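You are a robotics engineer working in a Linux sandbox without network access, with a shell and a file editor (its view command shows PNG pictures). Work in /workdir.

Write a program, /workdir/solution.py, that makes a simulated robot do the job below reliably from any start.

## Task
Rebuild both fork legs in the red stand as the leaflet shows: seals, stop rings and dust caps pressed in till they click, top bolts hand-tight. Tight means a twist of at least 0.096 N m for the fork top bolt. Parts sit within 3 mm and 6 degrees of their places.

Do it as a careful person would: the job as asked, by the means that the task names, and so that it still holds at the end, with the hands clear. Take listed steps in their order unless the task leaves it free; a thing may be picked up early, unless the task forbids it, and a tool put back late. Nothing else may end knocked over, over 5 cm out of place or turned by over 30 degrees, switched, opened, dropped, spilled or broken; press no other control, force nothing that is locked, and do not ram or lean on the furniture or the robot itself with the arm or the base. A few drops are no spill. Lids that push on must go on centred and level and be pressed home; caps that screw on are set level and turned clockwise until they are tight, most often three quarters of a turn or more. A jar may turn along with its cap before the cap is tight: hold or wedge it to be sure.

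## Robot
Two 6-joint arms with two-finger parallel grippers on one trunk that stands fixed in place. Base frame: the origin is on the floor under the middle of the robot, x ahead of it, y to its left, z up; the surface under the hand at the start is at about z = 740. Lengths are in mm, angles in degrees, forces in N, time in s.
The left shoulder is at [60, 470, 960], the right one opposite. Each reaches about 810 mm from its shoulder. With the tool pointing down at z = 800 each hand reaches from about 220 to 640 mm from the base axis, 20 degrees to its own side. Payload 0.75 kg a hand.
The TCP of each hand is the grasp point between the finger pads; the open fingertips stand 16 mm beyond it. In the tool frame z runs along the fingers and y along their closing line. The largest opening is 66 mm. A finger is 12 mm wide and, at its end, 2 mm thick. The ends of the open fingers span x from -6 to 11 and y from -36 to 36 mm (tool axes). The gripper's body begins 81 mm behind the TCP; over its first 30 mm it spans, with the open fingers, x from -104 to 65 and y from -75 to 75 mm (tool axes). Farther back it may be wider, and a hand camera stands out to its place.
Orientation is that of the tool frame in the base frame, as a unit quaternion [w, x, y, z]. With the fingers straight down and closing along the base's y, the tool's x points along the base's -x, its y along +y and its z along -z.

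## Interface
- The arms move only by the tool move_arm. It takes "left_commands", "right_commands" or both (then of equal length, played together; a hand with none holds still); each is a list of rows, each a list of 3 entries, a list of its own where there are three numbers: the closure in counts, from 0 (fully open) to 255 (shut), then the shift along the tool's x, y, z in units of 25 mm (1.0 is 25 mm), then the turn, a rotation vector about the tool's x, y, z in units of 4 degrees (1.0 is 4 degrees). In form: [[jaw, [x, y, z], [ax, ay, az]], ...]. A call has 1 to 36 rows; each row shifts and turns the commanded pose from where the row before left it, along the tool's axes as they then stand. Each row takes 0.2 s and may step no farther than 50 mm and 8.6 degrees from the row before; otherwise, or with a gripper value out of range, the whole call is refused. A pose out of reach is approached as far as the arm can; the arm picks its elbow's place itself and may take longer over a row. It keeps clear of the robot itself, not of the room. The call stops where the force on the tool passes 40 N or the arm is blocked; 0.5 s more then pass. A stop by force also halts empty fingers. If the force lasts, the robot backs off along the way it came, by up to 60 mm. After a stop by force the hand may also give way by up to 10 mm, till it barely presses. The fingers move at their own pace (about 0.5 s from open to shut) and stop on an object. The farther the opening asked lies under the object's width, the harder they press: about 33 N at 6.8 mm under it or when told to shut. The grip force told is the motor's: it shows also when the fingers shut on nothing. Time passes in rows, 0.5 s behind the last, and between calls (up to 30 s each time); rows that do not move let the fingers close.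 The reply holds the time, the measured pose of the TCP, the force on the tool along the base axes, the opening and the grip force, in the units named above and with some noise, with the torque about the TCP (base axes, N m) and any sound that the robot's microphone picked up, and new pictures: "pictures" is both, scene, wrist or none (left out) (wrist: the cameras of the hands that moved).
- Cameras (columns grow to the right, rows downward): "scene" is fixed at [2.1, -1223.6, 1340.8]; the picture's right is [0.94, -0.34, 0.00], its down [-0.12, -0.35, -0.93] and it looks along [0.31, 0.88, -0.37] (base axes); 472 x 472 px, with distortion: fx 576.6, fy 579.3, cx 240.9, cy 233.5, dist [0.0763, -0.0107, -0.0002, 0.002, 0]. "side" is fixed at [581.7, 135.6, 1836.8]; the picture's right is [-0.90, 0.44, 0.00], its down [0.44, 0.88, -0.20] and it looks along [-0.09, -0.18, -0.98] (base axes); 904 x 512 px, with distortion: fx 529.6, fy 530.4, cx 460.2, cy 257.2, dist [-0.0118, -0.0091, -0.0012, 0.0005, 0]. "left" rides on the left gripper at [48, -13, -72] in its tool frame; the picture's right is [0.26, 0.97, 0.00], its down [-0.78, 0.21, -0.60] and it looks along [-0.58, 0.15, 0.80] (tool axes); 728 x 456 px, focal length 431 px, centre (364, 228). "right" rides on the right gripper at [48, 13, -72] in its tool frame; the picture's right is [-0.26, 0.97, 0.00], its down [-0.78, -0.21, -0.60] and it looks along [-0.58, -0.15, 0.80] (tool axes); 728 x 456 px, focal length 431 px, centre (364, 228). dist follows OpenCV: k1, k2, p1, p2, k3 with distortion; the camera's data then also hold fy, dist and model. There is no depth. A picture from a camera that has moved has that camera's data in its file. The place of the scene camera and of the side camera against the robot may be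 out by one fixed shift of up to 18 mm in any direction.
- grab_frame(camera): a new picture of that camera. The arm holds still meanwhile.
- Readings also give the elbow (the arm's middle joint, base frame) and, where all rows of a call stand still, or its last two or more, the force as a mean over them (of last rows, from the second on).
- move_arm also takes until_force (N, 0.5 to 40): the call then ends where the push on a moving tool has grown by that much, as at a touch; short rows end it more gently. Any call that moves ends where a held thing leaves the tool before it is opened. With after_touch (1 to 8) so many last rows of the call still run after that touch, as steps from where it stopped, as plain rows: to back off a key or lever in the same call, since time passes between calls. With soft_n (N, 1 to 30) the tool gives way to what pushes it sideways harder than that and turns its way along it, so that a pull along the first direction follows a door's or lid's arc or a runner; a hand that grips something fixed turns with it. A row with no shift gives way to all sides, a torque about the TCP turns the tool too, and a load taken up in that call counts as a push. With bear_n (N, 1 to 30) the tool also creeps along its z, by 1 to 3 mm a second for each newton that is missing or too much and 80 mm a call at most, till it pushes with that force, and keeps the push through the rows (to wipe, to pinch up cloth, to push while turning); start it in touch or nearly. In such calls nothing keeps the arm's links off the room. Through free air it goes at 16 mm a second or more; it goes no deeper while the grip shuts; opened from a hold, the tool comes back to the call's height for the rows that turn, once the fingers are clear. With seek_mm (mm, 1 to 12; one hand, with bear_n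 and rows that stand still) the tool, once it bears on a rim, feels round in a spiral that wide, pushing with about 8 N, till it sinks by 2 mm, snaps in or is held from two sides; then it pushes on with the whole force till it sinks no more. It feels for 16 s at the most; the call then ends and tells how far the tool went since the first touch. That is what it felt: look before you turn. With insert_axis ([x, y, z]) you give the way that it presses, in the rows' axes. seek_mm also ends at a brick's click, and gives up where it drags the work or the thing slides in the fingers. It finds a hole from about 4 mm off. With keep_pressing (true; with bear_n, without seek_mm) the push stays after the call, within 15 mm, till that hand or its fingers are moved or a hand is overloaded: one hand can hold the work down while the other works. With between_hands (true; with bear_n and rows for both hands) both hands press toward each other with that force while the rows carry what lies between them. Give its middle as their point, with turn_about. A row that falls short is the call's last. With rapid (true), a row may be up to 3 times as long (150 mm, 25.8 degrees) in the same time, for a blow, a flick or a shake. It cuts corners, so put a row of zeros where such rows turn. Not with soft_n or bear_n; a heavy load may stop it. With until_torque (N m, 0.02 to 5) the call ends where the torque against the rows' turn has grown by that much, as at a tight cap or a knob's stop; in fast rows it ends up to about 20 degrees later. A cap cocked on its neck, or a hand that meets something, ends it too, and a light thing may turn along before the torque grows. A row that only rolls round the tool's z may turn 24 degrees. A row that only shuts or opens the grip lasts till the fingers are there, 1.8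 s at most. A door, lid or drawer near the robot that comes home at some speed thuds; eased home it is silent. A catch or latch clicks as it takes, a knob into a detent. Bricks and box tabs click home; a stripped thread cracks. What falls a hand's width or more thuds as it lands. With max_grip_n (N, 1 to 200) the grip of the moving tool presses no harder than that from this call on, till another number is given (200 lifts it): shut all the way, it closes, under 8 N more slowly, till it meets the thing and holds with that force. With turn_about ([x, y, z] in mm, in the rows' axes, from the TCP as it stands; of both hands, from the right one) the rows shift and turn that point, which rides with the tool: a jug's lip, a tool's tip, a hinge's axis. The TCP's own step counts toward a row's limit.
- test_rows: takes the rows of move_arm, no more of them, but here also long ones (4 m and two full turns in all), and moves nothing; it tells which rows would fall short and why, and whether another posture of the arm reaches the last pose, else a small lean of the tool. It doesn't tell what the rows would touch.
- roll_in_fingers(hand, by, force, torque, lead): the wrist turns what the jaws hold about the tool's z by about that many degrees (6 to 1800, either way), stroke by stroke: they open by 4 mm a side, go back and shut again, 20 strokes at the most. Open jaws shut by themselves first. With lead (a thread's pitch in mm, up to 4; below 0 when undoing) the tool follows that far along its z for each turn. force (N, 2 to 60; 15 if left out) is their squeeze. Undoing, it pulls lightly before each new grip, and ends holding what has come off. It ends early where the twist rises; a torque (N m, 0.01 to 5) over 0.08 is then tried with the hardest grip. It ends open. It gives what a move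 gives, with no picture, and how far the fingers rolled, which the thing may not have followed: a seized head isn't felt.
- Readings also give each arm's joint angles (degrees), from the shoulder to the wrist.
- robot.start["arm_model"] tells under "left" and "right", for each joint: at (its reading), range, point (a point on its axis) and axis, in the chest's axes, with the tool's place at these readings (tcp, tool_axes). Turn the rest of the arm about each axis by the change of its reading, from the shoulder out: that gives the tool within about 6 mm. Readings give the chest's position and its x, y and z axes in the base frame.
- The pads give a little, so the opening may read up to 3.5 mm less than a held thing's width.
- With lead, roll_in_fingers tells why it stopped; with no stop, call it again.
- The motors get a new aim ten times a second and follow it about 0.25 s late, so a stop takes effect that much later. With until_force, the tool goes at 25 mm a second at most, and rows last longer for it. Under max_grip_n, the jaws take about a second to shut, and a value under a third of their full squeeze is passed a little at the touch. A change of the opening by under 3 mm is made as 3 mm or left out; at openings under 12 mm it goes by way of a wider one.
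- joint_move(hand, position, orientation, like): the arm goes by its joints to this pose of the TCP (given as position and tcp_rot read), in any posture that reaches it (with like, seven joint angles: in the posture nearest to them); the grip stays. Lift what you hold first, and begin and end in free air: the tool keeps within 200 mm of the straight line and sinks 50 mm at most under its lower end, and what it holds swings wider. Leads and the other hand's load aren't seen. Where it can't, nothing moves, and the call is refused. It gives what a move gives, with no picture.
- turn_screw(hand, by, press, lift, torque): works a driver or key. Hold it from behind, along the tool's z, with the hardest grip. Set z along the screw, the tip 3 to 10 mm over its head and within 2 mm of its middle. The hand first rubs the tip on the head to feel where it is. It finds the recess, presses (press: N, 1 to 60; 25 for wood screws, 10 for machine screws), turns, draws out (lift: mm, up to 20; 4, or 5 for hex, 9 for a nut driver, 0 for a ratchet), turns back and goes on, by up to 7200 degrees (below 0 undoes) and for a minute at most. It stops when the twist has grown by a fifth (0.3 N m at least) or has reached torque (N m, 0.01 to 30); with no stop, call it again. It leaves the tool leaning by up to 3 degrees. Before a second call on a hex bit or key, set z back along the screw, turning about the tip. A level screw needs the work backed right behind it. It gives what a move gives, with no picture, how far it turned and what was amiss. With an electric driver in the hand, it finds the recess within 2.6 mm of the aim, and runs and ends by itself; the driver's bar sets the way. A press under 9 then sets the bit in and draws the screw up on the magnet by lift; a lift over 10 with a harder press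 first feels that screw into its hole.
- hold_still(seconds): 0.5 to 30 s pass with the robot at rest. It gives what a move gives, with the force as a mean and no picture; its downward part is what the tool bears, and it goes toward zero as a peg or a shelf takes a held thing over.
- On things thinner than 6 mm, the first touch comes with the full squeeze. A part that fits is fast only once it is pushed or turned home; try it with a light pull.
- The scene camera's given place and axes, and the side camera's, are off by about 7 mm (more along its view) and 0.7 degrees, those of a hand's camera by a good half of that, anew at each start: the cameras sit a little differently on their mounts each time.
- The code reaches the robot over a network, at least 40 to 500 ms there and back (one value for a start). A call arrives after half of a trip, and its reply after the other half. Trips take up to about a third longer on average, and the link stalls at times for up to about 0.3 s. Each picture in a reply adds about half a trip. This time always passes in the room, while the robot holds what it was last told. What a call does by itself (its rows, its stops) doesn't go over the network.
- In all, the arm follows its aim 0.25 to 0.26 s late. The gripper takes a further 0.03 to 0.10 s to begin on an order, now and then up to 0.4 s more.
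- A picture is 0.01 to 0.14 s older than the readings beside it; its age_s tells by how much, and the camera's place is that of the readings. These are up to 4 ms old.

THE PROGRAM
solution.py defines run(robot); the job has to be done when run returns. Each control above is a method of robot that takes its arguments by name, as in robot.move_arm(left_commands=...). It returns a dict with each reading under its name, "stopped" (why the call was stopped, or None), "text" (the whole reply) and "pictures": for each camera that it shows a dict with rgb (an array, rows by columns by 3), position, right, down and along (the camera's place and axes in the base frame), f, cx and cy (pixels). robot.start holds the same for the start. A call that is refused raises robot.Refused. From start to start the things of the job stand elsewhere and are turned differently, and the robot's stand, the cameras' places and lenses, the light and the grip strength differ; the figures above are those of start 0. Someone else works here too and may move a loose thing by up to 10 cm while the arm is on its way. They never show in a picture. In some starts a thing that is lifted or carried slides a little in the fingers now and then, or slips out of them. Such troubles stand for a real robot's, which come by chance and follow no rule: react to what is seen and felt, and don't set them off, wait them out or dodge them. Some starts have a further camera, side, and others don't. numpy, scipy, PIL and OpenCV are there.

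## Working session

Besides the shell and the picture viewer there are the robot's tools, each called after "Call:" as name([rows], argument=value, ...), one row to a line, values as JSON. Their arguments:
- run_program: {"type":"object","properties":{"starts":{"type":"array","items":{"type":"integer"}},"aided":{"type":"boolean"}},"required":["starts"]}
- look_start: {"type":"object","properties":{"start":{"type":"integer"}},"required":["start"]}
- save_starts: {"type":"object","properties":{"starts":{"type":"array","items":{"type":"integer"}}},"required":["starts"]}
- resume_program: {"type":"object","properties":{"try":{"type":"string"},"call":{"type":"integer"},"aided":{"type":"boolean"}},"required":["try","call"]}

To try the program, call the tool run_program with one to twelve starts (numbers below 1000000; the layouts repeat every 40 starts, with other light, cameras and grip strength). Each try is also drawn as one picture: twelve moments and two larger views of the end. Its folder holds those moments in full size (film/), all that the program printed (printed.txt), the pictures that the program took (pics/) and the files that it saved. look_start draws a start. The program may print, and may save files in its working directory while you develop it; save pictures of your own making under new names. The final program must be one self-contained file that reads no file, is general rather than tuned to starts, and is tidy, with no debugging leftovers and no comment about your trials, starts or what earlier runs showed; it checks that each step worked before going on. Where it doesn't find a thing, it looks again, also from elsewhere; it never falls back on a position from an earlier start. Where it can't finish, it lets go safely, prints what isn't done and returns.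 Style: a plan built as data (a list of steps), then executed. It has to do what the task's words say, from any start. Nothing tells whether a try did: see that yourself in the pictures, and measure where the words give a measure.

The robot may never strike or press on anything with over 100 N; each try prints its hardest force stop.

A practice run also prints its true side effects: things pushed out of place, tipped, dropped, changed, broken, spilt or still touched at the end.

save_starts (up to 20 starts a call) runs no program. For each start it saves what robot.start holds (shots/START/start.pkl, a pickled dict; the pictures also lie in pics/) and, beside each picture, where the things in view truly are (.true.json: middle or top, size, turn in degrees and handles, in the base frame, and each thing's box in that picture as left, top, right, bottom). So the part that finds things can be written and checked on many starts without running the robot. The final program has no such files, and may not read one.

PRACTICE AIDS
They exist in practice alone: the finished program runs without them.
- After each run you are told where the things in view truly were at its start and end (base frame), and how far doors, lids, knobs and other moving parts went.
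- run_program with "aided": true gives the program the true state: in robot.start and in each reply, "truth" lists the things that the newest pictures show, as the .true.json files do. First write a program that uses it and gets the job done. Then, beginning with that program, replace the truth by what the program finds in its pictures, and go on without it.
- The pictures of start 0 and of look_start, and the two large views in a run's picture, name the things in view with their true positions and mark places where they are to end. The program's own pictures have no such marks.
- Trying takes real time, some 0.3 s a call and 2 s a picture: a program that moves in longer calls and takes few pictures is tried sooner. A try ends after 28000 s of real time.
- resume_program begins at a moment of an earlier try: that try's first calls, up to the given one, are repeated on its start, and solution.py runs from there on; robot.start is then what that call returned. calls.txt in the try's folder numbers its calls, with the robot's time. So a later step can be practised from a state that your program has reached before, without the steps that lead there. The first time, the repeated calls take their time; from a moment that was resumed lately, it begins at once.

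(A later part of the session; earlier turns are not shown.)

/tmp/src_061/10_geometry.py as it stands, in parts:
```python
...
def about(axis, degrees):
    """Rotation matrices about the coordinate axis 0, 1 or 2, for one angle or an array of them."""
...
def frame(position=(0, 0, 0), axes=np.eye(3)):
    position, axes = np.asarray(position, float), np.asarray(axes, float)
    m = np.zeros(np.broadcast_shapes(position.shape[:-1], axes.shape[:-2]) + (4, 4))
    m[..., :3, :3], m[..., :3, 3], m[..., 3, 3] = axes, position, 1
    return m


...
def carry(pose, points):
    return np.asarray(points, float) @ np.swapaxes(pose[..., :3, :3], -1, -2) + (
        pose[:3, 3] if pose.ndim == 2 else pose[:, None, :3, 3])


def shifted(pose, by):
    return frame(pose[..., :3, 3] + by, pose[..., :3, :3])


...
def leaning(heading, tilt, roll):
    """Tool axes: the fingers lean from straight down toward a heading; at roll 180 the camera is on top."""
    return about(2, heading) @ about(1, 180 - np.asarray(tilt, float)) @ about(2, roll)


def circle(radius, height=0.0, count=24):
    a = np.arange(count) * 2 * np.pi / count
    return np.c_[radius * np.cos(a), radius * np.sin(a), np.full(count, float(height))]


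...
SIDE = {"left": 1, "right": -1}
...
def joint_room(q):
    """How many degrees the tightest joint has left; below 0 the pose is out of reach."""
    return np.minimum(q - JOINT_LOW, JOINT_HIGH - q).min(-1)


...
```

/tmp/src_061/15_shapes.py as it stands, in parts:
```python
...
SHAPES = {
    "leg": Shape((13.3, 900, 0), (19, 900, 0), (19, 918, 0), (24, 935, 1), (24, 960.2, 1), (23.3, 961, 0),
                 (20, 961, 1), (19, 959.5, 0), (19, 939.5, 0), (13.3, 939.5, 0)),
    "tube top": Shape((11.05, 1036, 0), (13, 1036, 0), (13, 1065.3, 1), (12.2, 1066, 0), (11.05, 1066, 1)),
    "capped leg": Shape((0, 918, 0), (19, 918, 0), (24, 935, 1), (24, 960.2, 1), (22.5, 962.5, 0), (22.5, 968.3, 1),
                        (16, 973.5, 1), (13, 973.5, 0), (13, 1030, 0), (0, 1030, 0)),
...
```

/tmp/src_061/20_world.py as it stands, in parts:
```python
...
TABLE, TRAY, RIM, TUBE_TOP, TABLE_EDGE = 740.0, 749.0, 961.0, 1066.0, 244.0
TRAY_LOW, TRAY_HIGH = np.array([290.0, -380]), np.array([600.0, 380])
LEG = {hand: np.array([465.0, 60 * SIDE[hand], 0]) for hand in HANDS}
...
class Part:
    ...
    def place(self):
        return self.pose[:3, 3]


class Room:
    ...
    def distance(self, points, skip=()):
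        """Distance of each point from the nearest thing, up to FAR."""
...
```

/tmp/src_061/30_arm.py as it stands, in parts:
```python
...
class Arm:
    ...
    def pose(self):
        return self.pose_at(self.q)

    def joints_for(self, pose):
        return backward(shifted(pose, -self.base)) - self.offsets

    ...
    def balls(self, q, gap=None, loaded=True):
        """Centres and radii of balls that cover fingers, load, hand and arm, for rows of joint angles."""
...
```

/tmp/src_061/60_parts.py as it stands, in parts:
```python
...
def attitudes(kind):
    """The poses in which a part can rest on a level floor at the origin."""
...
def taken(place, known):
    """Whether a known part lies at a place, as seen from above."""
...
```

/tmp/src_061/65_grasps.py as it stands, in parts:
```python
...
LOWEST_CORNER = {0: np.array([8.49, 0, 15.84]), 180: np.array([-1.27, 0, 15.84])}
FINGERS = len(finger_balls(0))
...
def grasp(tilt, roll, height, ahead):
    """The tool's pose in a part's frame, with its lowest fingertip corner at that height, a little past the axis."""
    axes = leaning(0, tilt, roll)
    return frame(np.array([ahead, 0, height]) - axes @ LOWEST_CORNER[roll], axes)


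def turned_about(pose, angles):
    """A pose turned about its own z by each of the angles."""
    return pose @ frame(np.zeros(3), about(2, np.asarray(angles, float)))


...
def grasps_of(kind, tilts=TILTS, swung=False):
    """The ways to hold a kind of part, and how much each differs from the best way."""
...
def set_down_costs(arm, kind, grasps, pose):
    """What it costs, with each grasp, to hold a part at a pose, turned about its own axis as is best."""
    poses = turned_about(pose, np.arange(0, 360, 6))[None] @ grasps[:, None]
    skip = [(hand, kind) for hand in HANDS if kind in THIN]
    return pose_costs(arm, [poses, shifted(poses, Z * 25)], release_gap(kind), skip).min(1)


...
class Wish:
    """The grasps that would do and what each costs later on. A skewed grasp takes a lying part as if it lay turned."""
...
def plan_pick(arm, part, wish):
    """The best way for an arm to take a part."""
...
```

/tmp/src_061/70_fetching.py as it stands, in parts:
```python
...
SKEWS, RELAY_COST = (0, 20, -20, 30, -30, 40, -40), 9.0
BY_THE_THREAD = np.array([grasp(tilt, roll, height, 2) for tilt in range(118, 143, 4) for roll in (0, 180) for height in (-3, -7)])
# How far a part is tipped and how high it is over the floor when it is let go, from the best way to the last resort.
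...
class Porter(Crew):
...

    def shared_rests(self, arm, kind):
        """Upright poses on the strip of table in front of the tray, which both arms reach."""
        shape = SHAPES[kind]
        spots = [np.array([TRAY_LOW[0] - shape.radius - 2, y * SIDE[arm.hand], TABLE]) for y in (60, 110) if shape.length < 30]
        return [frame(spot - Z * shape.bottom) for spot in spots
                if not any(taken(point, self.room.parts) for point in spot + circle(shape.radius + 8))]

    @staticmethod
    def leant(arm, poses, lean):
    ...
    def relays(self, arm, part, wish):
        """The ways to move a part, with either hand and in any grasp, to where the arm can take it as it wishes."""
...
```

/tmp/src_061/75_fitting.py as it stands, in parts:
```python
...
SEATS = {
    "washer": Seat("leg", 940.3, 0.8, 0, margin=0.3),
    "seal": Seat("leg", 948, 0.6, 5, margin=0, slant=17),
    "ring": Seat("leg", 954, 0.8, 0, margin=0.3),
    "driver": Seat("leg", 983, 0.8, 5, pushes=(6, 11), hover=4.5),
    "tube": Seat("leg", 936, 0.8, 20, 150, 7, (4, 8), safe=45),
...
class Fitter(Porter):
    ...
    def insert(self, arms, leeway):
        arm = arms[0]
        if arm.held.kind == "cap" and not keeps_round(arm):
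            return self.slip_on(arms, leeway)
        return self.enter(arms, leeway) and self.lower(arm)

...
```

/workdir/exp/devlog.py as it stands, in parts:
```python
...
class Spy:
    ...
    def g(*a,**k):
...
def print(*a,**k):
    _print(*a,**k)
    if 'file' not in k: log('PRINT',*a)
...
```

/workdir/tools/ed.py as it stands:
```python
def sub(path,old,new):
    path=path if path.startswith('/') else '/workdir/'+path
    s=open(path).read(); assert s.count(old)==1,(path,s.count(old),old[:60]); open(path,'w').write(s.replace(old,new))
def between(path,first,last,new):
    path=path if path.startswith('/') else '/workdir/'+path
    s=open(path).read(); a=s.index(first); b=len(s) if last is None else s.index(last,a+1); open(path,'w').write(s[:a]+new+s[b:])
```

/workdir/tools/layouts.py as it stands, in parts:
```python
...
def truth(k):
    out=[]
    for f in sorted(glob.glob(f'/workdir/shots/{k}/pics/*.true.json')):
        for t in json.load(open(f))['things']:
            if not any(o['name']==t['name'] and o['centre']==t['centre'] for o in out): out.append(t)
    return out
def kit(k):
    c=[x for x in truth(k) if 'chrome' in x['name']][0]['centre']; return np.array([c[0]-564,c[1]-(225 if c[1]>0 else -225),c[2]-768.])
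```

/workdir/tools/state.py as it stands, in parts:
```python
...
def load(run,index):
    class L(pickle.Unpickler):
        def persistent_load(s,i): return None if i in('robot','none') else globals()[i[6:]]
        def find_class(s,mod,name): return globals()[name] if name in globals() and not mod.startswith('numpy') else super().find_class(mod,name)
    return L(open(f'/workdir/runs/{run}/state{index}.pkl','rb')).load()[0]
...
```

View /workdir/runs/061_start203/film.png

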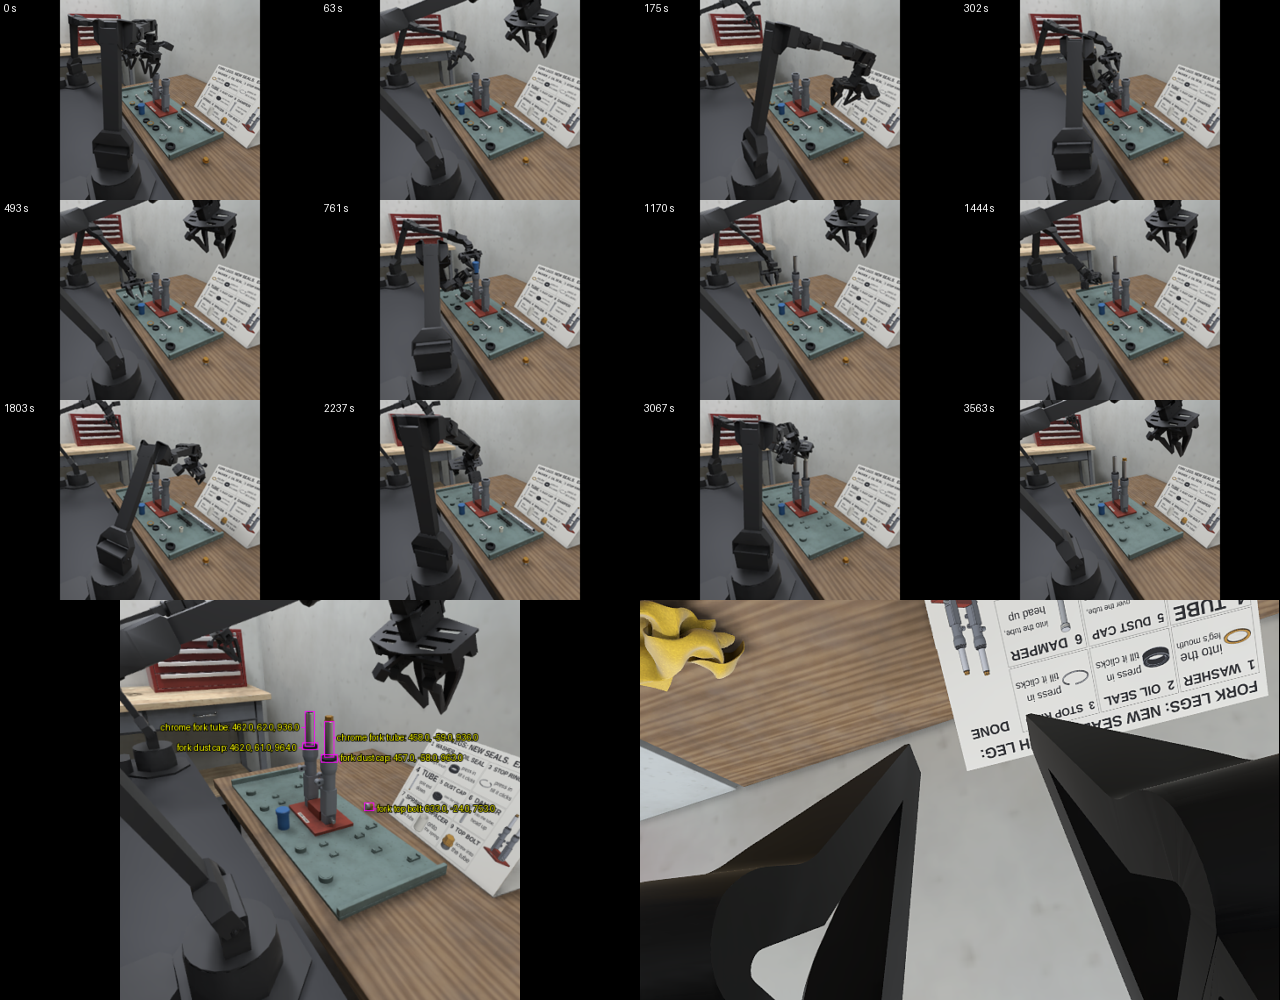

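```bash
cd /workdir && cat tools/dev.py | head -60; ls tools; sed -n 1,169p src/10_geometry.py
```

```text
import sys,pickle,time
import os; os.path.exists("/workdir/view/a.png") and os.remove("/workdir/view/a.png")
sys.path.insert(0,'/workdir/tools')
import build
exec(build.source(),globals())
from mont import mont
from scipy.optimize import least_squares
np.set_printoptions(precision=2,suppress=True,linewidth=170)
class FakeArm:
    def __init__(s,mount): s.mount=mount; s.light=np.full(3,.53); s.other=s; s.room=Room()
    def pose_at(s,q): return q
def fake(rgb,cam,mount,gap,other=None,ogap=66):
    v=View.__new__(View); v.arm=FakeArm(mount); v.gap=gap; v.other_q=frame([0,0,3000]) if other is None else other; v.other_gap=ogap; v.rgb=rgb; v.focal=430.6
    v.middle=np.array([363.5,227.5]); v.image=packed(cv2.GaussianBlur(np.sqrt(rgb/np.float32(256)),(0,0),0.7),np.uint16); v.camera=cam; v.mask=None; v.paints=None; return v
def shots(run):
    S=pickle.load(open(f'/workdir/runs/{run}/shots.pkl','rb')); V=[]
    for s in S:
        v=fake(s['rgb'],s['cam'],s['mount'],s['gap'],s.get('tool2'),s.get('gap2',66)); v.s=s; V.append(v)
    return V
def draw(v,bodies,scale=3,pad=25,extra=None,gamma=.75,size=None,others=()):
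    P=[]
    for shape,pose in bodies:
        p,t=shape.edges(carry(inverse(pose),v.camera[:3,3])); p=carry(pose,p); P.append(p[v.shows(p,others)])
    if extra is not None: P.append(extra)
    uv=v.project(np.vstack(P))
    if not len(uv): return np.zeros((10,10,3),np.uint8)
    lo=np.maximum(uv.min(0)-pad,0).astype(int); hi=np.minimum(uv.max(0)+pad,[728,456]).astype(int)
    if size: scale=size/max(hi-lo)
    im=cv2.resize((255*(v.rgb[lo[1]:hi[1],lo[0]:hi[0]]/255.)**gamma).astype(np.uint8),None,fx=scale,fy=scale,interpolation=cv2.INTER_CUBIC)
    for u in (uv-lo+.5)*scale-.5: cv2.circle(im,tuple(np.rint(u*8).astype(int).tolist()),8,(255,0,255),-1,cv2.LINE_AA,3)
    return im
def radial(v,pose,z,r0,r1,others=()):
    rs=np.arange(r0,r1,.05); P=np.array([carry(pose,circle(r,z,180)) for r in rs]); ok=v.shows(P[-1],others)&v.shows(P[0],others)
    C=sample(v.image,v.project(P.reshape(-1,3)).reshape(len(rs),180,2))[:,ok]; g=np.median(norm(C[6:]-C[:-6]),1)
    return [(round(float(rs[i+3]),2),round(float(g[i]),2)) for i in range(2,len(g)-2) if g[i]==g[max(0,i-6):i+7].max() and g[i]>.15]

def told_camera(picture):
    axes = np.c_[picture["right"], picture["down"], picture["along"]]
    return frame(picture["position"], Rotation.from_matrix(axes).as_matrix())
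def overlay(v,P,scale=1,gamma=.8):
    im=cv2.resize((255*(v.rgb/255.)**gamma).astype(np.uint8),None,fx=scale,fy=scale,interpolation=cv2.INTER_CUBIC)
    for u in (v.project(P)+.5)*scale-.5: cv2.circle(im,tuple(np.rint(u*8).astype(int).tolist()),8,(255,0,255),-1,cv2.LINE_AA,3)
    return im
__pycache__
armfit.py
band.py
band2.py
build.py
caltest.py
capent.py
capflow.py
capstat.py
defl.py
defl2.py
defl3.py
dev.py
dryrun.py
ed.py
endtruth.py
fakebot.py
farpick.py
farpick2.py
farpick3.py
gauge.py
kin.py
kitfit.py
layouts.py
leaf.py
lean.py
lean2.py
lg.sh
lib.py
meas.py
mont.py
nudges.py
ortho.py
oval.py
reach.py
rec.py
satur.py
screw.py
sfm.py
show.py
st.sh
state.py
strip.py
surveys.py
t1.py
t2.py
track.py
truths.py
two.py
"""Rebuilds two fork legs with two soft arms and their hand cameras.

Lengths are in mm and angles in degrees. All places are given in the frame of the kit (tray and stand), which is
found anew at each start, together with the errors of each arm's joint readings and of its camera mount.
"""
import contextlib
import itertools
from dataclasses import dataclass

import cv2
import numpy as np
from scipy.ndimage import maximum_filter1d
from scipy.optimize import least_squares
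from scipy.spatial import ConvexHull
from scipy.spatial.distance import cdist
from scipy.spatial.transform import Rotation

# ---------------------------------------------------------------------------------------------------- geometry

X, Y, Z = np.eye(3)


def unit(v):
    v = np.asarray(v, float)
    return v / (np.linalg.norm(v, axis=-1, keepdims=True) + 1e-12)


def norm(v):
    return np.linalg.norm(v, axis=-1)


def angle_between(a, b):
    return np.degrees(np.arccos(np.clip(np.sum(unit(a) * unit(b), -1), -1, 1)))


def about(axis, degrees):
    """Rotation matrices about the coordinate axis 0, 1 or 2, for one angle or an array of them."""
    a = np.radians(degrees)
    i, j = (axis + 1) % 3, (axis + 2) % 3
    m = np.zeros(np.shape(a) + (3, 3))
    m[..., axis, axis] = 1
    m[..., i, i] = m[..., j, j] = np.cos(a)
    m[..., j, i] = np.sin(a)
    m[..., i, j] = -np.sin(a)
    return m


def turn(vector):
    return cv2.Rodrigues(np.radians(np.asarray(vector, float)))[0]


def turn_vector(matrix):
    return Rotation.from_matrix(matrix).as_rotvec(degrees=True)


def turn_onto(a, b):
    """The shortest rotation that takes direction a to direction b."""
    return turn(unit(np.cross(a, b)) * angle_between(a, b))


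def frame(position=(0, 0, 0), axes=np.eye(3)):
    position, axes = np.asarray(position, float), np.asarray(axes, float)
    m = np.zeros(np.broadcast_shapes(position.shape[:-1], axes.shape[:-2]) + (4, 4))
    m[..., :3, :3], m[..., :3, 3], m[..., 3, 3] = axes, position, 1
    return m


def frame_along(position, axis):
    """A frame whose z is the given axis."""
    z = unit(axis)
    x = unit(np.cross(Y if abs(z[1]) < 0.8 else X, z))
    return frame(position, np.c_[x, np.cross(z, x), z])


def inverse(pose):
    axes = np.swapaxes(pose[..., :3, :3], -1, -2)
    return frame(-(axes @ pose[..., :3, 3:])[..., 0], axes)


def carry(pose, points):
    return np.asarray(points, float) @ np.swapaxes(pose[..., :3, :3], -1, -2) + (
        pose[:3, 3] if pose.ndim == 2 else pose[:, None, :3, 3])


def shifted(pose, by):
    return frame(pose[..., :3, 3] + by, pose[..., :3, :3])


def blend(a, b, share):
    return frame(a[:3, 3] + share * (b[:3, 3] - a[:3, 3]),
                 a[:3, :3] @ turn(share * turn_vector(a[:3, :3].T @ b[:3, :3])))


def leaning(heading, tilt, roll):
    """Tool axes: the fingers lean from straight down toward a heading; at roll 180 the camera is on top."""
    return about(2, heading) @ about(1, 180 - np.asarray(tilt, float)) @ about(2, roll)


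def circle(radius, height=0.0, count=24):
    a = np.arange(count) * 2 * np.pi / count
    return np.c_[radius * np.cos(a), radius * np.sin(a), np.full(count, float(height))]


# ---------------------------------------------------------------------------------------------------- the robot's build

HANDS = ("left", "right")
SIDE = {"left": 1, "right": -1}
SHOULDER = {hand: np.array([60.0, 470 * SIDE[hand], 960]) for hand in HANDS}
UPPER_ARM, FOREARM, WRIST_TO_TCP = np.array([60.0, 0, 300]), 300.0, 199.7
READING_SIGN = {"left": np.array([-1.0, 1, 1, -1, 1, -1]), "right": np.ones(6)}
JOINT_LOW = np.array([-120.0, -95, 24, -170, 9, -170])
JOINT_HIGH = np.array([120.0, 69, 165, 170, 118, 170])
FULL_GAP = 66.0


def forward(q):
    """Tool pose, elbow and wrist for joint angles, from the shoulder."""
    q = np.asarray(q, float)
    upper = about(2, q[..., 0]) @ about(1, q[..., 1])
    fore = upper @ about(1, q[..., 2])
    elbow = upper @ UPPER_ARM
    wrist = elbow + FOREARM * fore[..., 2]
    axes = fore @ about(2, q[..., 3]) @ about(1, q[..., 4]) @ about(2, q[..., 5])
    return frame(wrist + WRIST_TO_TCP * axes[..., 2], axes), elbow, wrist


def backward(pose):
    """Joint angles (elbow up, wrist bent forward) for tool poses given from the shoulder."""
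    axes = pose[..., :3, :3]
    w = pose[..., :3, 3] - WRIST_TO_TCP * axes[..., 2]
    upper, d = norm(UPPER_ARM), norm(w)
    waist = np.degrees(np.arctan2(w[..., 1], w[..., 0]))
    slope = np.degrees(np.arctan2(norm(w[..., :2]), w[..., 2]))
    at_shoulder = np.degrees(np.arccos(np.clip((upper ** 2 + d * d - FOREARM ** 2) / (2 * upper * d), -1, 1)))
    at_wrist = np.degrees(np.arccos(np.clip((FOREARM ** 2 + d * d - upper ** 2) / (2 * FOREARM * d), -1, 1)))
    shoulder = slope - at_shoulder - np.degrees(np.arctan2(UPPER_ARM[0], UPPER_ARM[2]))
    m = np.swapaxes(about(2, waist) @ about(1, slope + at_wrist), -1, -2) @ axes
    return np.stack([waist, shoulder, slope + at_wrist - shoulder,
                     np.degrees(np.arctan2(m[..., 1, 2], m[..., 0, 2])),
                     np.degrees(np.arccos(np.clip(m[..., 2, 2], -1, 1))),
                     np.degrees(np.arctan2(m[..., 2, 1], -m[..., 2, 0]))], -1)


def joint_room(q):
    """How many degrees the tightest joint has left; below 0 the pose is out of reach."""
    return np.minimum(q - JOINT_LOW, JOINT_HIGH - q).min(-1)


def jacobian(q):
    """Shift (mm) and turn (degrees) of the tool for a degree of each joint."""
    poses = forward(np.vstack([q, q + 1e-3 * np.eye(6)]))[0]
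    return 1e3 * np.c_[poses[1:, :3, 3] - poses[0, :3, 3], turn_vector(poses[1:, :3, :3] @ poses[0, :3, :3].T)].T


def finger_balls(gap):
    """Balls (x, y, z, radius) on the faces of both fingers, in the tool frame."""
    tip = np.array([[-1.3, 0, 15.8], [8.5, 0, 15.8], [8.5, 2.2, 15.8], [-1.3, 2.2, 15.8]])
    root = np.array([[-24.0, 6, -47], [24, 6, -47], [21, 27, -47], [-21, 27, -47]])
    rings = [tip + (root - tip) * share for share in (0, 0.08, 0.17, 0.3, 0.45, 0.62, 0.8, 1)]
    one = np.vstack(rings + [(ring + np.roll(ring, 1, 0)) / 2 for ring in rings[3:]])
    one = np.vstack([np.c_[one, np.zeros(len(one))], [[x, 16, -56, 12] for x in (-16, 0, 17)]]) + [0, gap / 2, 0, 0]
    return np.vstack([one, one * [1, -1, 1, 1]])


BODY_BALLS = np.array(
    [[x, y, -87, 14] for x in (-9, 9) for y in range(-63, 64, 21)]
    + [[x, y, z, 13] for x, z in ((-32, -91), (-52, -98), (-72, -102), (-93, -106), (-102, -112)) for y in (-12, 12)]
    + [[x, y, z, 13] for x, z in ((30, -90), (48, -83), (52, -100), (32, -112)) for y in (-18, 0, 18)]
    + [[0, 0, z, 34] for z in (-125, -155, -185, -205)], float)
```

```bash
cd /workdir && cat tools/farpick3.py; cat tools/state.py; cat tools/layouts.py | head -30; ls shots | wc -l
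```

```text
import sys; sys.argv[0]='x'
exec(open('/workdir/tools/dryrun.py').read())
k=3
d=kit(k); bot=Dry(k); m=Mechanic(bot)
for h in HANDS: m.calibrations[h]=Calibration(m.arms[h],d+[4,0,0])
m.room.put_robot(-d); m.room.setback=26
for h in ["right"]:
  arm=m.arms[h]; print(h,arm.base)
  for tilt in range(40,76,5):
    row=[]
    for head in range(30,66,5):
        best=(-99,-99)
        for roll in (0,180):
            R=leaning(head*-SIDE[h],tilt,roll); T=frame(np.array([636,-24,745])-R@LOWEST_CORNER[roll],R); q=arm.joints_for(T)
            c,r=arm.balls(q[None],36,False); cl=(m.room.distance(c)-r)[0]
            best=max(best,(round(float(min(joint_room(q),0))),cl[FINGERS:].min().round(),q[1].round(),q[2].round(),q[4].round()))
        row.append('%18s'%(' '.join('%d'%x for x in np.nan_to_num(best))))
    print(tilt,*row)
from dev import *
import types
def load(run,index):
    class L(pickle.Unpickler):
        def persistent_load(s,i): return None if i in('robot','none') else globals()[i[6:]]
        def find_class(s,mod,name): return globals()[name] if name in globals() and not mod.startswith('numpy') else super().find_class(mod,name)
    return L(open(f'/workdir/runs/{run}/state{index}.pkl','rb')).load()[0]
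def last_view(run,n,hand):
    best=None
    with open(f'/workdir/runs/{run}/record.pkl','rb') as f:
        while True:
            try: s=pickle.load(f)
            except Exception: break
            if s['n']>n: break
            if s['hand']==hand: best=s
    return best
import json,glob,numpy as np
def truth(k):
    out=[]
    for f in sorted(glob.glob(f'/workdir/shots/{k}/pics/*.true.json')):
        for t in json.load(open(f))['things']:
            if not any(o['name']==t['name'] and o['centre']==t['centre'] for o in out): out.append(t)
    return out
def kit(k):
    c=[x for x in truth(k) if 'chrome' in x['name']][0]['centre']; return np.array([c[0]-564,c[1]-(225 if c[1]>0 else -225),c[2]-768.])
40
```

```bash
cd /workdir && cat > tools/far4.py <<'E'
from state import *
m=load('061_start203',8)
part=[p for p in m.room.parts if p.kind=='bolt' and p.place[0]>600][0]
print(part.pose.round(2), m.room.setback, [ (h,a.base.round(1),a.offsets.round(1)) for h,a in m.arms.items()])
for h,arm in m.arms.items():
    res=[]
    for tilt in range(30,80,3):
      for head in np.arange(0,90,3)*-SIDE[h]:
        for roll in (0,180):
          for z in (744,748,752):
            R=leaning(head,tilt,roll); T=frame(np.r_[part.place[:2]+3*about(2,head)[:2,0],z]-R@LOWEST_CORNER[roll],R); q=arm.joints_for(T)
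            res.append((tilt,head,roll,z,*q))
    res=np.array(res); q=res[:,4:]
    c,r=arm.balls(q,38,False); cl=m.room.distance(c,[part])-r
    out=np.c_[res,joint_room(q),cl[:,:FINGERS].min(1),cl[:,FINGERS:].min(1)]
    ok=(out[:,-1]>-3)&(out[:,-2]>-1.5)&(q[:,2]>14)
    o=out[ok]; print(h,len(o)); print(o[np.argsort(-o[:,-3])][:14].round(0))
E
cd tools && OMP_NUM_THREADS=1 timeout 200 python3 far4.py; cd ..; python3 - <<'E'
import sys; sys.path.insert(0,'/workdir/tools')
from layouts import *
for k in range(40):
    d=kit(k); 
    for t in truth(k):
        c=np.array(t['centre'])-d
        if 'fork' in t['name'] or 'spacer' in t['name'] or 'washer' in t['name'] or 'ring' in t['name']:
            if c[0]>590 or abs(c[1])>390 or c[0]<290: print(k,d.round(),t['name'],c.round(),t['tilt'])
E
```

```text
[[ -0.22  -0.15   0.96 633.76]
 [ -0.36   0.93   0.06 -24.3 ]
 [ -0.9   -0.34  -0.26 753.54]
 [  0.     0.     0.     1.  ]] 26.756240459682317 [('left', array([ 66.8, 470.1, 959.7]), array([ 0.1, -0.1,  0.1,  0. ,  1.7,  0.4])), ('right', array([  64.6, -473.1,  957.9]), array([-0.9, -0.3, -0. ,  2.9,  1.1,  0.6]))]
left 46
[[ 63. -51.   0. 752. -38.  72.  45. -88.  10.  94.  -3.   8.  -0.]
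 [ 60. -51.   0. 752. -38.  73.  42. -63.  11.  69.  -4.   9.  -1.]
 [ 63. -54.   0. 752. -37.  73.  43. -84.  14.  91.  -4.   8.  -0.]
 [ 60. -51.   0. 748. -38.  73.  42. -64.  11.  69.  -4.   6.  -1.]
 [ 57. -51.   0. 752. -38.  73.  39. -43.  14.  49.  -4.  10.  -3.]
 [ 60. -54.   0. 752. -37.  73.  41. -64.  14.  72.  -4.   9.   5.]
 [ 60. -51.   0. 744. -38.  74.  41. -64.  11.  70.  -5.   2.  -3.]
 [ 57. -51.   0. 748. -38.  74.  38. -44.  14.  49.  -5.   6.  -3.]
 [ 60. -54.   0. 748. -37.  74.  40. -65.  14.  72.  -5.   5.   1.]
 [ 63. -57.   0. 752. -36.  74.  41. -80.  17.  89.  -5.   8.  -0.]
 [ 57. -54.   0. 752. -37.  74.  37. -48.  17.  55.  -5.  10.   6.]
 [ 60. -57.   0. 752. -36.  74.  38. -64.  18.  73.  -5.   9.   5.]
 [ 57. -51.   0. 744. -38.  74.  38. -44.  14.  50.  -5.   3.  -3.]
 [ 60. -54.   0. 744. -37.  75.  40. -65.  14.  73.  -6.   2.  -3.]]
right 31
[[ 45.  42. 180. 752.  38.  67.  46.   6.  22. 168.   2.  -1.  -1.]
 [ 45.  42. 180. 748.  38.  68.  45.   6.  21. 168.   1.  -1.  -3.]
 [ 45.  39.   0. 752.  39.  68.  43.  -1.  23.  -3.   1.  -1.   1.]
 [ 45.  42.   0. 752.  38.  68.  42.   5.  24. -11.   1.  -0.   2.]
 [ 45.  45.   0. 752.  37.  69.  42.  11.  25. -19.   0.  -1.   1.]
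 [ 45.  39.   0. 748.  39.  69.  42.  -1.  23.  -3.   0.  -1.  -3.]
 [ 45.  42.   0. 748.  38.  69.  42.   5.  24. -11.   0.  -0.  -1.]
 [ 42.  45. 180. 752.  38.  69.  40.   8.  29. 163.  -0.  -0.   1.]
 [ 42.  42. 180. 752.  38.  69.  40.   3.  28. 170.  -0.  -0.   4.]
 [ 42.  42. 180. 748.  38.  70.  40.   4.  28. 170.  -1.  -1.   1.]
 [ 42.  45. 180. 748.  38.  70.  39.   8.  29. 163.  -1.  -1.  -2.]
 [ 42.  39.   0. 752.  39.  70.  37.  -2.  30.  -2.  -1.  -0.  -1.]
 [ 42.  42.   0. 752.  38.  71.  36.   3.  31.  -9.  -2.  -0.   6.]
 [ 42.  39.   0. 748.  39.  71.  36.  -2.  30.  -2.  -2.  -0.  -2.]]
0 [0. 0. 0.] spring spacer [ 389. -430.  753.] 0
0 [0. 0. 0.] fork dust cap [281. 209. 754.] 22
0 [0. 0. 0.] fork oil seal [ 277. -294.  750.] 18
1 [   0. -100.    0.] fork oil seal [ 364. -432.  745.] 0
3 [0. 0. 0.] fork top bolt [633. -24. 753.] 108
4 [  50. -100.    0.] spring spacer [ 277. -257.  753.] 0
4 [  50. -100.    0.] fork oil seal [ 416. -470.  745.] 0
7 [  0. -50.   0.] fork dust cap [281. 198. 754.] 22
7 [  0. -50.   0.] fork top bolt [279.  65. 752.] 0
8 [ 50. -50.   0.] spring spacer [538. 403. 753.] 0
8 [ 50. -50.   0.] fork oil seal [286. 257. 753.] 27
10 [150. -50.   0.] spring spacer [ 257. -219.  750.] 90
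10 [150. -50.   0.] fork oil seal [281. 190. 751.] 21
12 [ 50. -50.   0.] fork oil seal [ 471. -428.  745.] 0
13 [   0. -100.    0.] spring spacer [ 458. -468.  753.] 0
15 [0. 0. 0.] spring spacer [ 511. -459.  753.] 0
15 [0. 0. 0.] fork oil seal [ 279. -263.  751.] 19
16 [ 50. -50.   0.] spring spacer [269.  78. 750.] 90
16 [ 50. -50.   0.] fork oil seal [283. 135. 752.] 23
16 [ 50. -50.   0.] fork oil seal [ 383. -457.  745.] 0
17 [  0. -50.   0.] spring spacer [ 276. -306.  753.] 0
17 [  0. -50.   0.] fork dust cap [285. 347. 756.] 29
18 [0. 0. 0.] fork dust cap [285. 328. 756.] 29
19 [ 0. 50.  0.] spring spacer [619. 334. 750.] 90
19 [ 0. 50.  0.] spring spacer [ 344. -439.  753.] 0
20 [   0. -100.    0.] spring spacer [628. 221. 750.] 90
20 [   0. -100.    0.] spring spacer [ 388. -427.  753.] 0
21 [  50. -100.    0.] spring spacer [ 441. -440.  753.] 0
21 [  50. -100.    0.] fork dust cap [279. 337. 754.] 20
21 [  50. -100.    0.] fork oil seal [ 282. -270.  752.] 22
22 [150. -50.   0.] spring spacer [ 275. -376.  753.] 0
23 [0. 0. 0.] fork oil seal [ 377. -453.  745.] 0
24 [50.  0.  0.] fork oil seal [ 287. -223.  754.] 31
25 [0. 0. 0.] spring spacer [ 486. -444.  753.] 0
25 [0. 0. 0.] fork dust cap [ 341. -437.  749.] 0
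26 [ 50. -50.   0.] spring spacer [623. 332. 750.] 90
26 [ 50. -50.   0.] spring spacer [ 442. -467.  753.] 0
27 [100.   0.   0.] spring spacer [ 275. -245.  753.] 0
28 [100. -50.   0.] spring spacer [ 622. -239.  750.] 90
29 [ 100. -100.    0.] fork oil seal [ 281. -223.  751.] 21
30 [100. -50.   0.] spring spacer [ 256. -204.  750.] 90
30 [100. -50.   0.] fork oil seal [ 286. -277.  753.] 27
33 [50. 50.  0.] spring spacer [ 389. -402.  753.] 0
33 [50. 50.  0.] fork oil seal [285. 141. 752.] 25
34 [50. 50.  0.] fork top bolt [631. 294. 753.] 99
35 [100.   0.   0.] fork oil seal [286. 270. 753.] 29
36 [0. 0. 0.] fork oil seal [ 464. -430.  745.] 0
37 [   0. -100.    0.] spring spacer [ 583. -436.  753.] 0
37 [   0. -100.    0.] fork oil seal [ 391. -444.  745.] 0
```

```bash
cd /workdir && cat > tools/far5.py <<'E'
from state import *
m=load('061_start203',8)
part=[p for p in m.room.parts if p.kind=='bolt' and p.place[0]>600][0]
arm=m.arms['right']
ways=[(tilt, roll, height) for tilt in range(118, 163, 4) for roll in (0, 180) for height in (1,-3, -7,-11)]
G=np.array([grasp(t,r,h,2) for t,r,h in ways])
for skew in (20,30,35,40,45,-30,-40):
    poses = frame(part.place, about(2, skew) @ part.pose[:3, :3]) @ turned_about(np.eye(4), np.arange(0,360,7.5))[None] @ G[:, None]
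    q=arm.joints_for(poses); room=joint_room(q)
    ok=np.argwhere(room>-1.5)
    if not len(ok): print(skew,'none'); continue
    c,r=arm.balls(q[room>-1.5],39,False); cl=m.room.distance(c,[part])-r
    out=np.c_[np.array(ways)[ok[:,0]],ok[:,1]*7.5,q[room>-1.5],room[room>-1.5],cl[:,:FINGERS].min(1),cl[:,FINGERS:].min(1),cl[:,FINGERS:].argmin(1),np.degrees(np.arcsin(poses[room>-1.5][:,2,1]))]
    score=np.minimum(np.minimum(out[:,10],out[:,11]+1),out[:,12])
    print(skew,plan_pick(arm,part,Wish(G,np.zeros(len(G)),skew)).cost); print(out[np.argsort(-score)][:5].round(1))
E
cd tools && OMP_NUM_THREADS=1 timeout 200 python3 far5.py
```

```text
20 36.2890807276825
[[142.    0.  -11.   52.5  35.6  65.3  48.4  24.4  24.5   9.5   3.7   3.7   6.4  27.   30.9]
 [146.    0.   -7.   45.   37.8  65.1  49.    8.1  20.7  19.9   3.9   4.9   3.5  32.   23.7]
 [142.    0.  -11.   45.   37.1  66.   45.3  10.9  27.3  17.1   3.    6.    5.2  32.   23.7]
 [146.    0.   -3.   45.   37.7  66.3  46.7   7.8  21.8  20.2   2.7   3.9   3.6  27.   23.7]
 [146.    0.   -7.   52.5  36.4  64.6  51.5  24.1  18.    9.9   4.4   2.6   2.4  27.   30.9]]
30 50.04354804645065
[[146.    0.  -11.   37.5  36.7  65.4  46.9  14.7  25.7  -0.2   3.6   7.2   4.2  27.   16.5]
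 [146.    0.  -11.   30.   38.3  65.6  45.8   3.   26.5   5.3   3.4   6.6   4.   32.    9.3]
 [146.    0.   -7.   37.5  36.7  66.8  44.4  14.1  26.9   0.5   2.2   4.1   2.6  27.   16.5]
 [146.    0.   -7.   30.   38.3  66.9  43.3   2.8  27.8   5.5   2.1   3.7   5.5  27.    9.3]
 [146.    0.  -11.   45.   35.2  65.5  47.8  26.9  25.5  -6.1   3.5   5.9   1.2  27.   23.7]]
35 75.49617834417913
[[146.    0.  -11.   22.5  38.6  65.9  44.8   0.5  27.7  -2.2   3.1   4.6   5.1  46.    2.1]
 [146.    0.  -11.   30.   37.   66.1  44.8  11.3  28.1  -6.7   2.9   4.8   6.2  27.    9.3]
 [146.    0.  -11.   37.5  35.4  66.5  44.7  21.8  28.9 -10.8   2.5   4.6   3.4  27.   16.5]
 [150.    0.  -11.   22.5  38.7  63.8  51.3   1.4  19.4  -3.1   5.2   4.9   2.3  27.    2.1]
 [146.    0.   -7.   22.5  38.7  67.3  42.2   0.3  29.   -2.    1.7   1.9   3.7  46.    2.1]]
40 84.14940439437588
[[146.    0.  -11.   22.5  37.4  66.3  44.    8.6  28.9 -13.9   2.7   2.9   9.2  27.    2.1]
 [150.    0.   -7.   15.   38.8  64.9  49.3   0.4  20.1 -12.1   4.1   1.8   2.6  28.   -5.2]
 [150.    0.  -11.   22.5  37.3  64.1  50.6  13.3  20.8 -18.8   4.9   3.5   2.2  27.    2.1]
 [146.  180.  -11.   22.5  37.4  65.2  47.3   9.4  26.8 165.1   3.8   3.2   2.   22.   -2.1]
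 [146.    0.  -11.   15.   39.   65.8  45.2  -1.9  27.3  -9.9   3.2   3.4   1.9  46.   -5.2]]
45 inf
[[146.    0.  -11.   15.   37.8  66.   44.7   6.5  28.1 -22.    3.    1.8   5.7  13.   -5.2]
 [150.    0.  -11.   15.   37.4  64.   50.9  12.9  20.4 -28.3   5.    2.4   2.6  13.   -5.2]
 [150.    0.  -11.   22.5  36.   64.9  49.   22.6  23.7 -31.7   4.1   1.6   2.8  28.    2.1]
 [150.    0.  -11.   30.   34.5  66.   47.   30.6  27.1 -33.2   3.    0.6   2.2  27.    9.3]
 [150.    0.   -7.   15.   37.5  65.2  48.6  12.   21.4 -27.4   3.8   0.7   1.6  28.   -5.2]]
-30 inf
[[118.    0.   -3.   60.   38.9  70.2  36.3  -3.6  33.9  79.7  -1.2  -0.5  -0.   46.   38. ]
 [118.    0.   -7.   60.   39.2  69.4  37.7  -4.   33.3  80.3  -0.4   0.5  -3.   46.   38. ]
 [118.    0.  -11.   67.5  39.2  64.8  50.4  -1.8  18.7  81.9   4.2  -1.5  -5.4   0.   45. ]
 [118.    0.  -11.   60.   39.6  68.6  39.1  -4.4  32.7  80.9   0.4   1.6  -5.7  46.   38. ]
 [122.    0.   -3.   67.5  40.   65.7  49.1 -15.1  19.   94.9   3.3  -2.3  -7.8   0.   45. ]]
-40 inf
[[ 118.     0.     1.    75.    40.9   64.9   54.9  -45.8   11.1  136.     2.1   -4.9  -11.4   37.    51.9]
 [ 118.     0.     1.    67.5   40.8   66.8   46.9  -23.2   22.   109.9    2.2   -3.4  -12.    38.    45. ]
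 [ 118.     0.     1.    82.5   41.2   64.6   60.2 -108.5    8.4 -157.8   -0.6   -7.8  -14.5    7.    58.6]
 [ 118.     0.    -3.    67.5   41.2   66.4   47.5  -24.    22.   110.9    2.6   -2.3  -14.7   38.    45. ]
 [ 118.     0.    -3.    75.    41.3   64.5   55.4  -47.2   11.2  137.6    2.2   -4.4  -14.9   37.    51.9]]
```

```bash
cd /workdir && grep -n '"bolt"' src/15_shapes.py -A3; cat > tools/far6.py <<'E'
from state import *
import state,dev
m=load('061_start203',8)
part=[p for p in m.room.parts if p.kind=='bolt' and p.place[0]>600][0]
arm=m.arms['left']; kind='bolt'
grasps, costs = grasps_of(kind)
spot_=LEG['left'] + Z * (SHAPES[SEATS[kind].mouth].top + 5 - SHAPES[kind].bottom)
wish = Wish(grasps, costs + set_down_costs(arm, kind, grasps_of(kind, swung=True)[0], frame(spot_)))
for name,ways in (('to150',[(t,r,h) for t in range(118,151,4) for r in (0,180) for h in (-3,-7)]),('with -10',[(t,r,h) for t in range(118,151,4) for r in (0,180) for h in (-3,-7,-10)])):
    dev.BY_THE_THREAD=np.array([grasp(t,r,h,2) for t,r,h in ways]); t0=time.time()
    for cost,porter,carrying,rest in sorted(m.relays(arm,part,wish),key=lambda r:r[0])[:4]:
        p=plan_pick(porter,part,carrying); T=part.pose@p.grasp
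        print(name,round(cost,1),porter.hand,carrying.skew,rest[:3,3],rest[:3,2],'gap',p.gap,'q',porter.joints_for(T).round(),'tips in part',carry(p.grasp,np.array(list(LOWEST_CORNER.values()))).round(1).tolist())
    print(time.time()-t0)
E
cd tools && OMP_NUM_THREADS=1 timeout 250 python3 far6.py
```

```text
99:    "bolt": HexHeaded((0, -12.5, 0), (9.6, -12.5, 1), (10.42, -11.7, 0), (10.42, -1.2, 0), (13, -1.2, 1), (13, 0.9, 1),
100-                      (12.3, 1.5, 0), (9.9, 1.5, 0), (9.9, 11.5, 0), (9.0, 12.5, 0), (0, 12.5, 0)),
101-}Traceback (most recent call last):
  File "/workdir/tools/far6.py", line 12, in <module>
    p=plan_pick(porter,part,carrying); T=part.pose@p.grasp
                                         ~~~~~~~~~^~~~~~~~
ValueError: matmul: Input operand 1 does not have enough dimensions (has 0, gufunc core with signature (n?,k),(k,m?)->(n?,m?) requires 1)
```

```bash
cd /workdir && cat > tools/far6.py <<'E'
from state import *
import state,dev
m=load('061_start203',8)
part=[p for p in m.room.parts if p.kind=='bolt' and p.place[0]>600][0]
arm=m.arms['left']; kind='bolt'; porter=arm.other
grasps, costs = grasps_of(kind)
spot_=LEG['left'] + Z * (SHAPES[SEATS[kind].mouth].top + 5 - SHAPES[kind].bottom)
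wish = Wish(grasps, costs + set_down_costs(arm, kind, grasps_of(kind, swung=True)[0], frame(spot_)))
ways=[(t,r,h) for t in range(118,151,4) for r in (0,180) for h in (-3,-7)]
G=np.array([grasp(t,r,h,2) for t,r,h in ways])
for skew in SKEWS:
    print(skew,[(w,round(c)) for w,g in zip(ways,G) for c in [plan_pick(porter,part,Wish(g[None],np.zeros(1),skew)).cost] if np.isfinite(c)])
rests=m.rests(arm,kind)+m.shared_rests(arm,kind)
for r in rests:
    sd=set_down_costs(porter,kind,G,r)
    print(r[:3,3],r[:3,2],'handy %.0f'%plan_pick(arm,Part(kind,r),wish).cost,[(w,round(c)) for w,c in zip(ways,sd) if np.isfinite(c) and w[0]>=138][:6])
E
cd tools && OMP_NUM_THREADS=1 timeout 250 python3 far6.py
```

```text
0 []
20 [((142, 0, -3), 62), ((142, 0, -7), 36)]
-20 []
30 []
-30 []
40 []
-40 []
[420.  280.  761.5] [0. 0. 1.] handy -1 []
[420.  280.  760.7] [ 0.97  0.   -0.22] handy -0 []
[420.  280.  760.7] [ 0.9   0.37 -0.22] handy -0 []
[420.  280.  760.7] [ 0.69  0.69 -0.22] handy -0 []
[420.  280.  760.7] [ 0.37  0.9  -0.22] handy -1 []
[420.  280.  760.7] [ 0.    0.97 -0.22] handy -1 []
[420.  280.  760.7] [-0.37  0.9  -0.22] handy -1 []
[420.  280.  760.7] [-0.69  0.69 -0.22] handy 1 []
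[420.  280.  760.7] [-0.9   0.37 -0.22] handy 2 []
[420.  280.  760.7] [-0.97  0.   -0.22] handy -1 []
[420.  280.  760.7] [-0.9  -0.37 -0.22] handy -1 []
[420.  280.  760.7] [-0.69 -0.69 -0.22] handy -0 []
[420.  280.  760.7] [-0.37 -0.9  -0.22] handy -0 []
[420.  280.  760.7] [-0.   -0.97 -0.22] handy 1 []
[420.  280.  760.7] [ 0.37 -0.9  -0.22] handy 1 []
[420.  280.  760.7] [ 0.69 -0.69 -0.22] handy 0 []
[420.  280.  760.7] [ 0.9  -0.37 -0.22] handy 0 []
[420.  280.  761.5] [0. 0. 1.] handy -1 []
[420.  280.  760.7] [ 0.97  0.   -0.22] handy -0 []
[420.  280.  760.7] [ 0.9   0.37 -0.22] handy -0 []
[420.  280.  760.7] [ 0.69  0.69 -0.22] handy -0 []
[420.  280.  760.7] [ 0.37  0.9  -0.22] handy -1 []
[420.  280.  760.7] [ 0.    0.97 -0.22] handy -1 []
[420.  280.  760.7] [-0.37  0.9  -0.22] handy -1 []
[420.  280.  760.7] [-0.69  0.69 -0.22] handy 1 []
[420.  280.  760.7] [-0.9   0.37 -0.22] handy 2 []
[420.  280.  760.7] [-0.97  0.   -0.22] handy -1 []
[420.  280.  760.7] [-0.9  -0.37 -0.22] handy -1 []
[420.  280.  760.7] [-0.69 -0.69 -0.22] handy -0 []
[420.  280.  760.7] [-0.37 -0.9  -0.22] handy -0 []
[420.  280.  760.7] [-0.   -0.97 -0.22] handy 1 []
[420.  280.  760.7] [ 0.37 -0.9  -0.22] handy 1 []
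[420.  280.  760.7] [ 0.69 -0.69 -0.22] handy 0 []
[420.  280.  760.7] [ 0.9  -0.37 -0.22] handy 0 []
[275.   60.  752.5] [0. 0. 1.] handy -1 []
[275.  110.  752.5] [0. 0. 1.] handy -1 []
```

```bash
cd /workdir && python3 - <<'E'
import sys; sys.path.insert(0,'tools')
from ed import *
between('src/70_fetching.py','    def shared_rests(self, arm, kind):','                if not any(taken(point, self.room.parts) for point in spot + circle(shape.radius + 8))]','''    def shared_rests(self, arm, kind):
        """Poses that both arms reach: upright on the strip of table in front of the tray or, for a bolt, lying on the tray."""
        shape, side = SHAPES[kind], SIDE[arm.hand]
        rests = [frame([TRAY_LOW[0] - shape.radius - 2, y * side, TABLE - shape.bottom]) for y in (60, 110) if shape.length < 30]
        if kind == "bolt":
            rests += [shifted(pose, [350, 70 * side, TRAY]) for pose in attitudes(kind) if abs(pose[2, 2]) < 0.5]
        return [rest for rest in rests
                if not any(taken(point, self.room.parts) for point in rest[:3, 3] + circle(shape.radius + 8))]''')
sub('src/70_fetching.py','BY_THE_THREAD = np.array([grasp(tilt, roll, height, 2) for tilt in range(118, 143, 4) for roll in (0, 180) for height in (-3, -7)])','BY_THE_THREAD = np.array([grasp(*way, 2) for way in itertools.product(range(118, 151, 4), (0, 180), (-3, -6, -9))])')
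E
sed -n '/def shared_rests/,/def leant/p' src/70_fetching.py
cat > tools/far6.py <<'E'
from state import *
m=load('061_start203',8)
part=[p for p in m.room.parts if p.kind=='bolt' and p.place[0]>600][0]
arm=m.arms['left']; kind='bolt'
grasps, costs = grasps_of(kind)
spot_=LEG['left'] + Z * (SHAPES[SEATS[kind].mouth].top + 5 - SHAPES[kind].bottom)
wish = Wish(grasps, costs + set_down_costs(arm, kind, grasps_of(kind, swung=True)[0], frame(spot_)))
t0=time.time()
for cost,porter,carrying,rest in sorted(m.relays(arm,part,wish),key=lambda r:r[0])[:4]:
    p=plan_pick(porter,part,carrying)
    if p.grasp is None: continue
    T=part.pose@p.grasp
    print(round(cost,1),porter.hand,carrying.skew,rest[:3,3],rest[:3,2],'gap',p.gap,'q',porter.joints_for(T).round(),'tips in part',carry(p.grasp,np.array(list(LOWEST_CORNER.values()))).round(1).tolist())
print(time.time()-t0)
E
cd tools && OMP_NUM_THREADS=1 timeout 250 python3 far6.py
```

```text
    def shared_rests(self, arm, kind):
        """Poses that both arms reach: upright on the strip of table in front of the tray or, for a bolt, lying on the tray."""
        shape, side = SHAPES[kind], SIDE[arm.hand]
        rests = [frame([TRAY_LOW[0] - shape.radius - 2, y * side, TABLE - shape.bottom]) for y in (60, 110) if shape.length < 30]
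        if kind == "bolt":
            rests += [shifted(pose, [350, 70 * side, TRAY]) for pose in attitudes(kind) if abs(pose[2, 2]) < 0.5]
        return [rest for rest in rests
                if not any(taken(point, self.room.parts) for point in rest[:3, 3] + circle(shape.radius + 8))]                if not any(taken(point, self.room.parts) for point in spot + circle(shape.radius + 8))]

    @staticmethod
    def leant(arm, poses, lean):Traceback (most recent call last):
  File "/workdir/tools/far6.py", line 1, in <module>
    from state import *
  File "/workdir/tools/state.py", line 1, in <module>
    from dev import *
  File "/workdir/tools/dev.py", line 5, in <module>
    exec(build.source(),globals())
    ~~~~^^^^^^^^^^^^^^^^^^^^^^^^^^
  File "<string>", line 1949
    if not any(taken(point, self.room.parts) for point in rest[:3, 3] + circle(shape.radius + 8))]                if not any(taken(point, self.room.parts) for point in spot + circle(shape.radius + 8))]
                                                                                                                                                                                                        ^
SyntaxError: unmatched ']'
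```

```bash
cd /workdir && python3 - <<'E'
import sys; sys.path.insert(0,'tools')
from ed import *
sub('src/70_fetching.py','                if not any(taken(point, self.room.parts) for point in spot + circle(shape.radius + 8))]','')
E
sed -n '/def shared_rests/,/def leant/p' src/70_fetching.py; cd tools && OMP_NUM_THREADS=1 timeout 250 python3 far6.py
```

```text
    def shared_rests(self, arm, kind):
        """Poses that both arms reach: upright on the strip of table in front of the tray or, for a bolt, lying on the tray."""
        shape, side = SHAPES[kind], SIDE[arm.hand]
        rests = [frame([TRAY_LOW[0] - shape.radius - 2, y * side, TABLE - shape.bottom]) for y in (60, 110) if shape.length < 30]
        if kind == "bolt":
            rests += [shifted(pose, [350, 70 * side, TRAY]) for pose in attitudes(kind) if abs(pose[2, 2]) < 0.5]
        return [rest for rest in rests
                if not any(taken(point, self.room.parts) for point in rest[:3, 3] + circle(shape.radius + 8))]

    @staticmethod
    def leant(arm, poses, lean):
74.0 right 20 [350.   70.  760.7] [ 0.69  0.69 -0.22] gap 36.4 q [36. 67. 45. 23. 26. 11.] tips in part [[2.0, -0.5, -6.0], [-3.9, -4.0, 0.9]]
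75.5 right 20 [350.   70.  760.7] [ 0.9   0.37 -0.22] gap 36.4 q [36. 67. 45. 23. 26. 11.] tips in part [[2.0, -0.5, -6.0], [-3.9, -4.0, 0.9]]
97.0 right 20 [350.   70.  760.7] [ 0.97  0.   -0.22] gap 36.4 q [36. 67. 45. 23. 26. 11.] tips in part [[2.0, -0.5, -6.0], [-3.9, -4.0, 0.9]]
20.58048176765442
```

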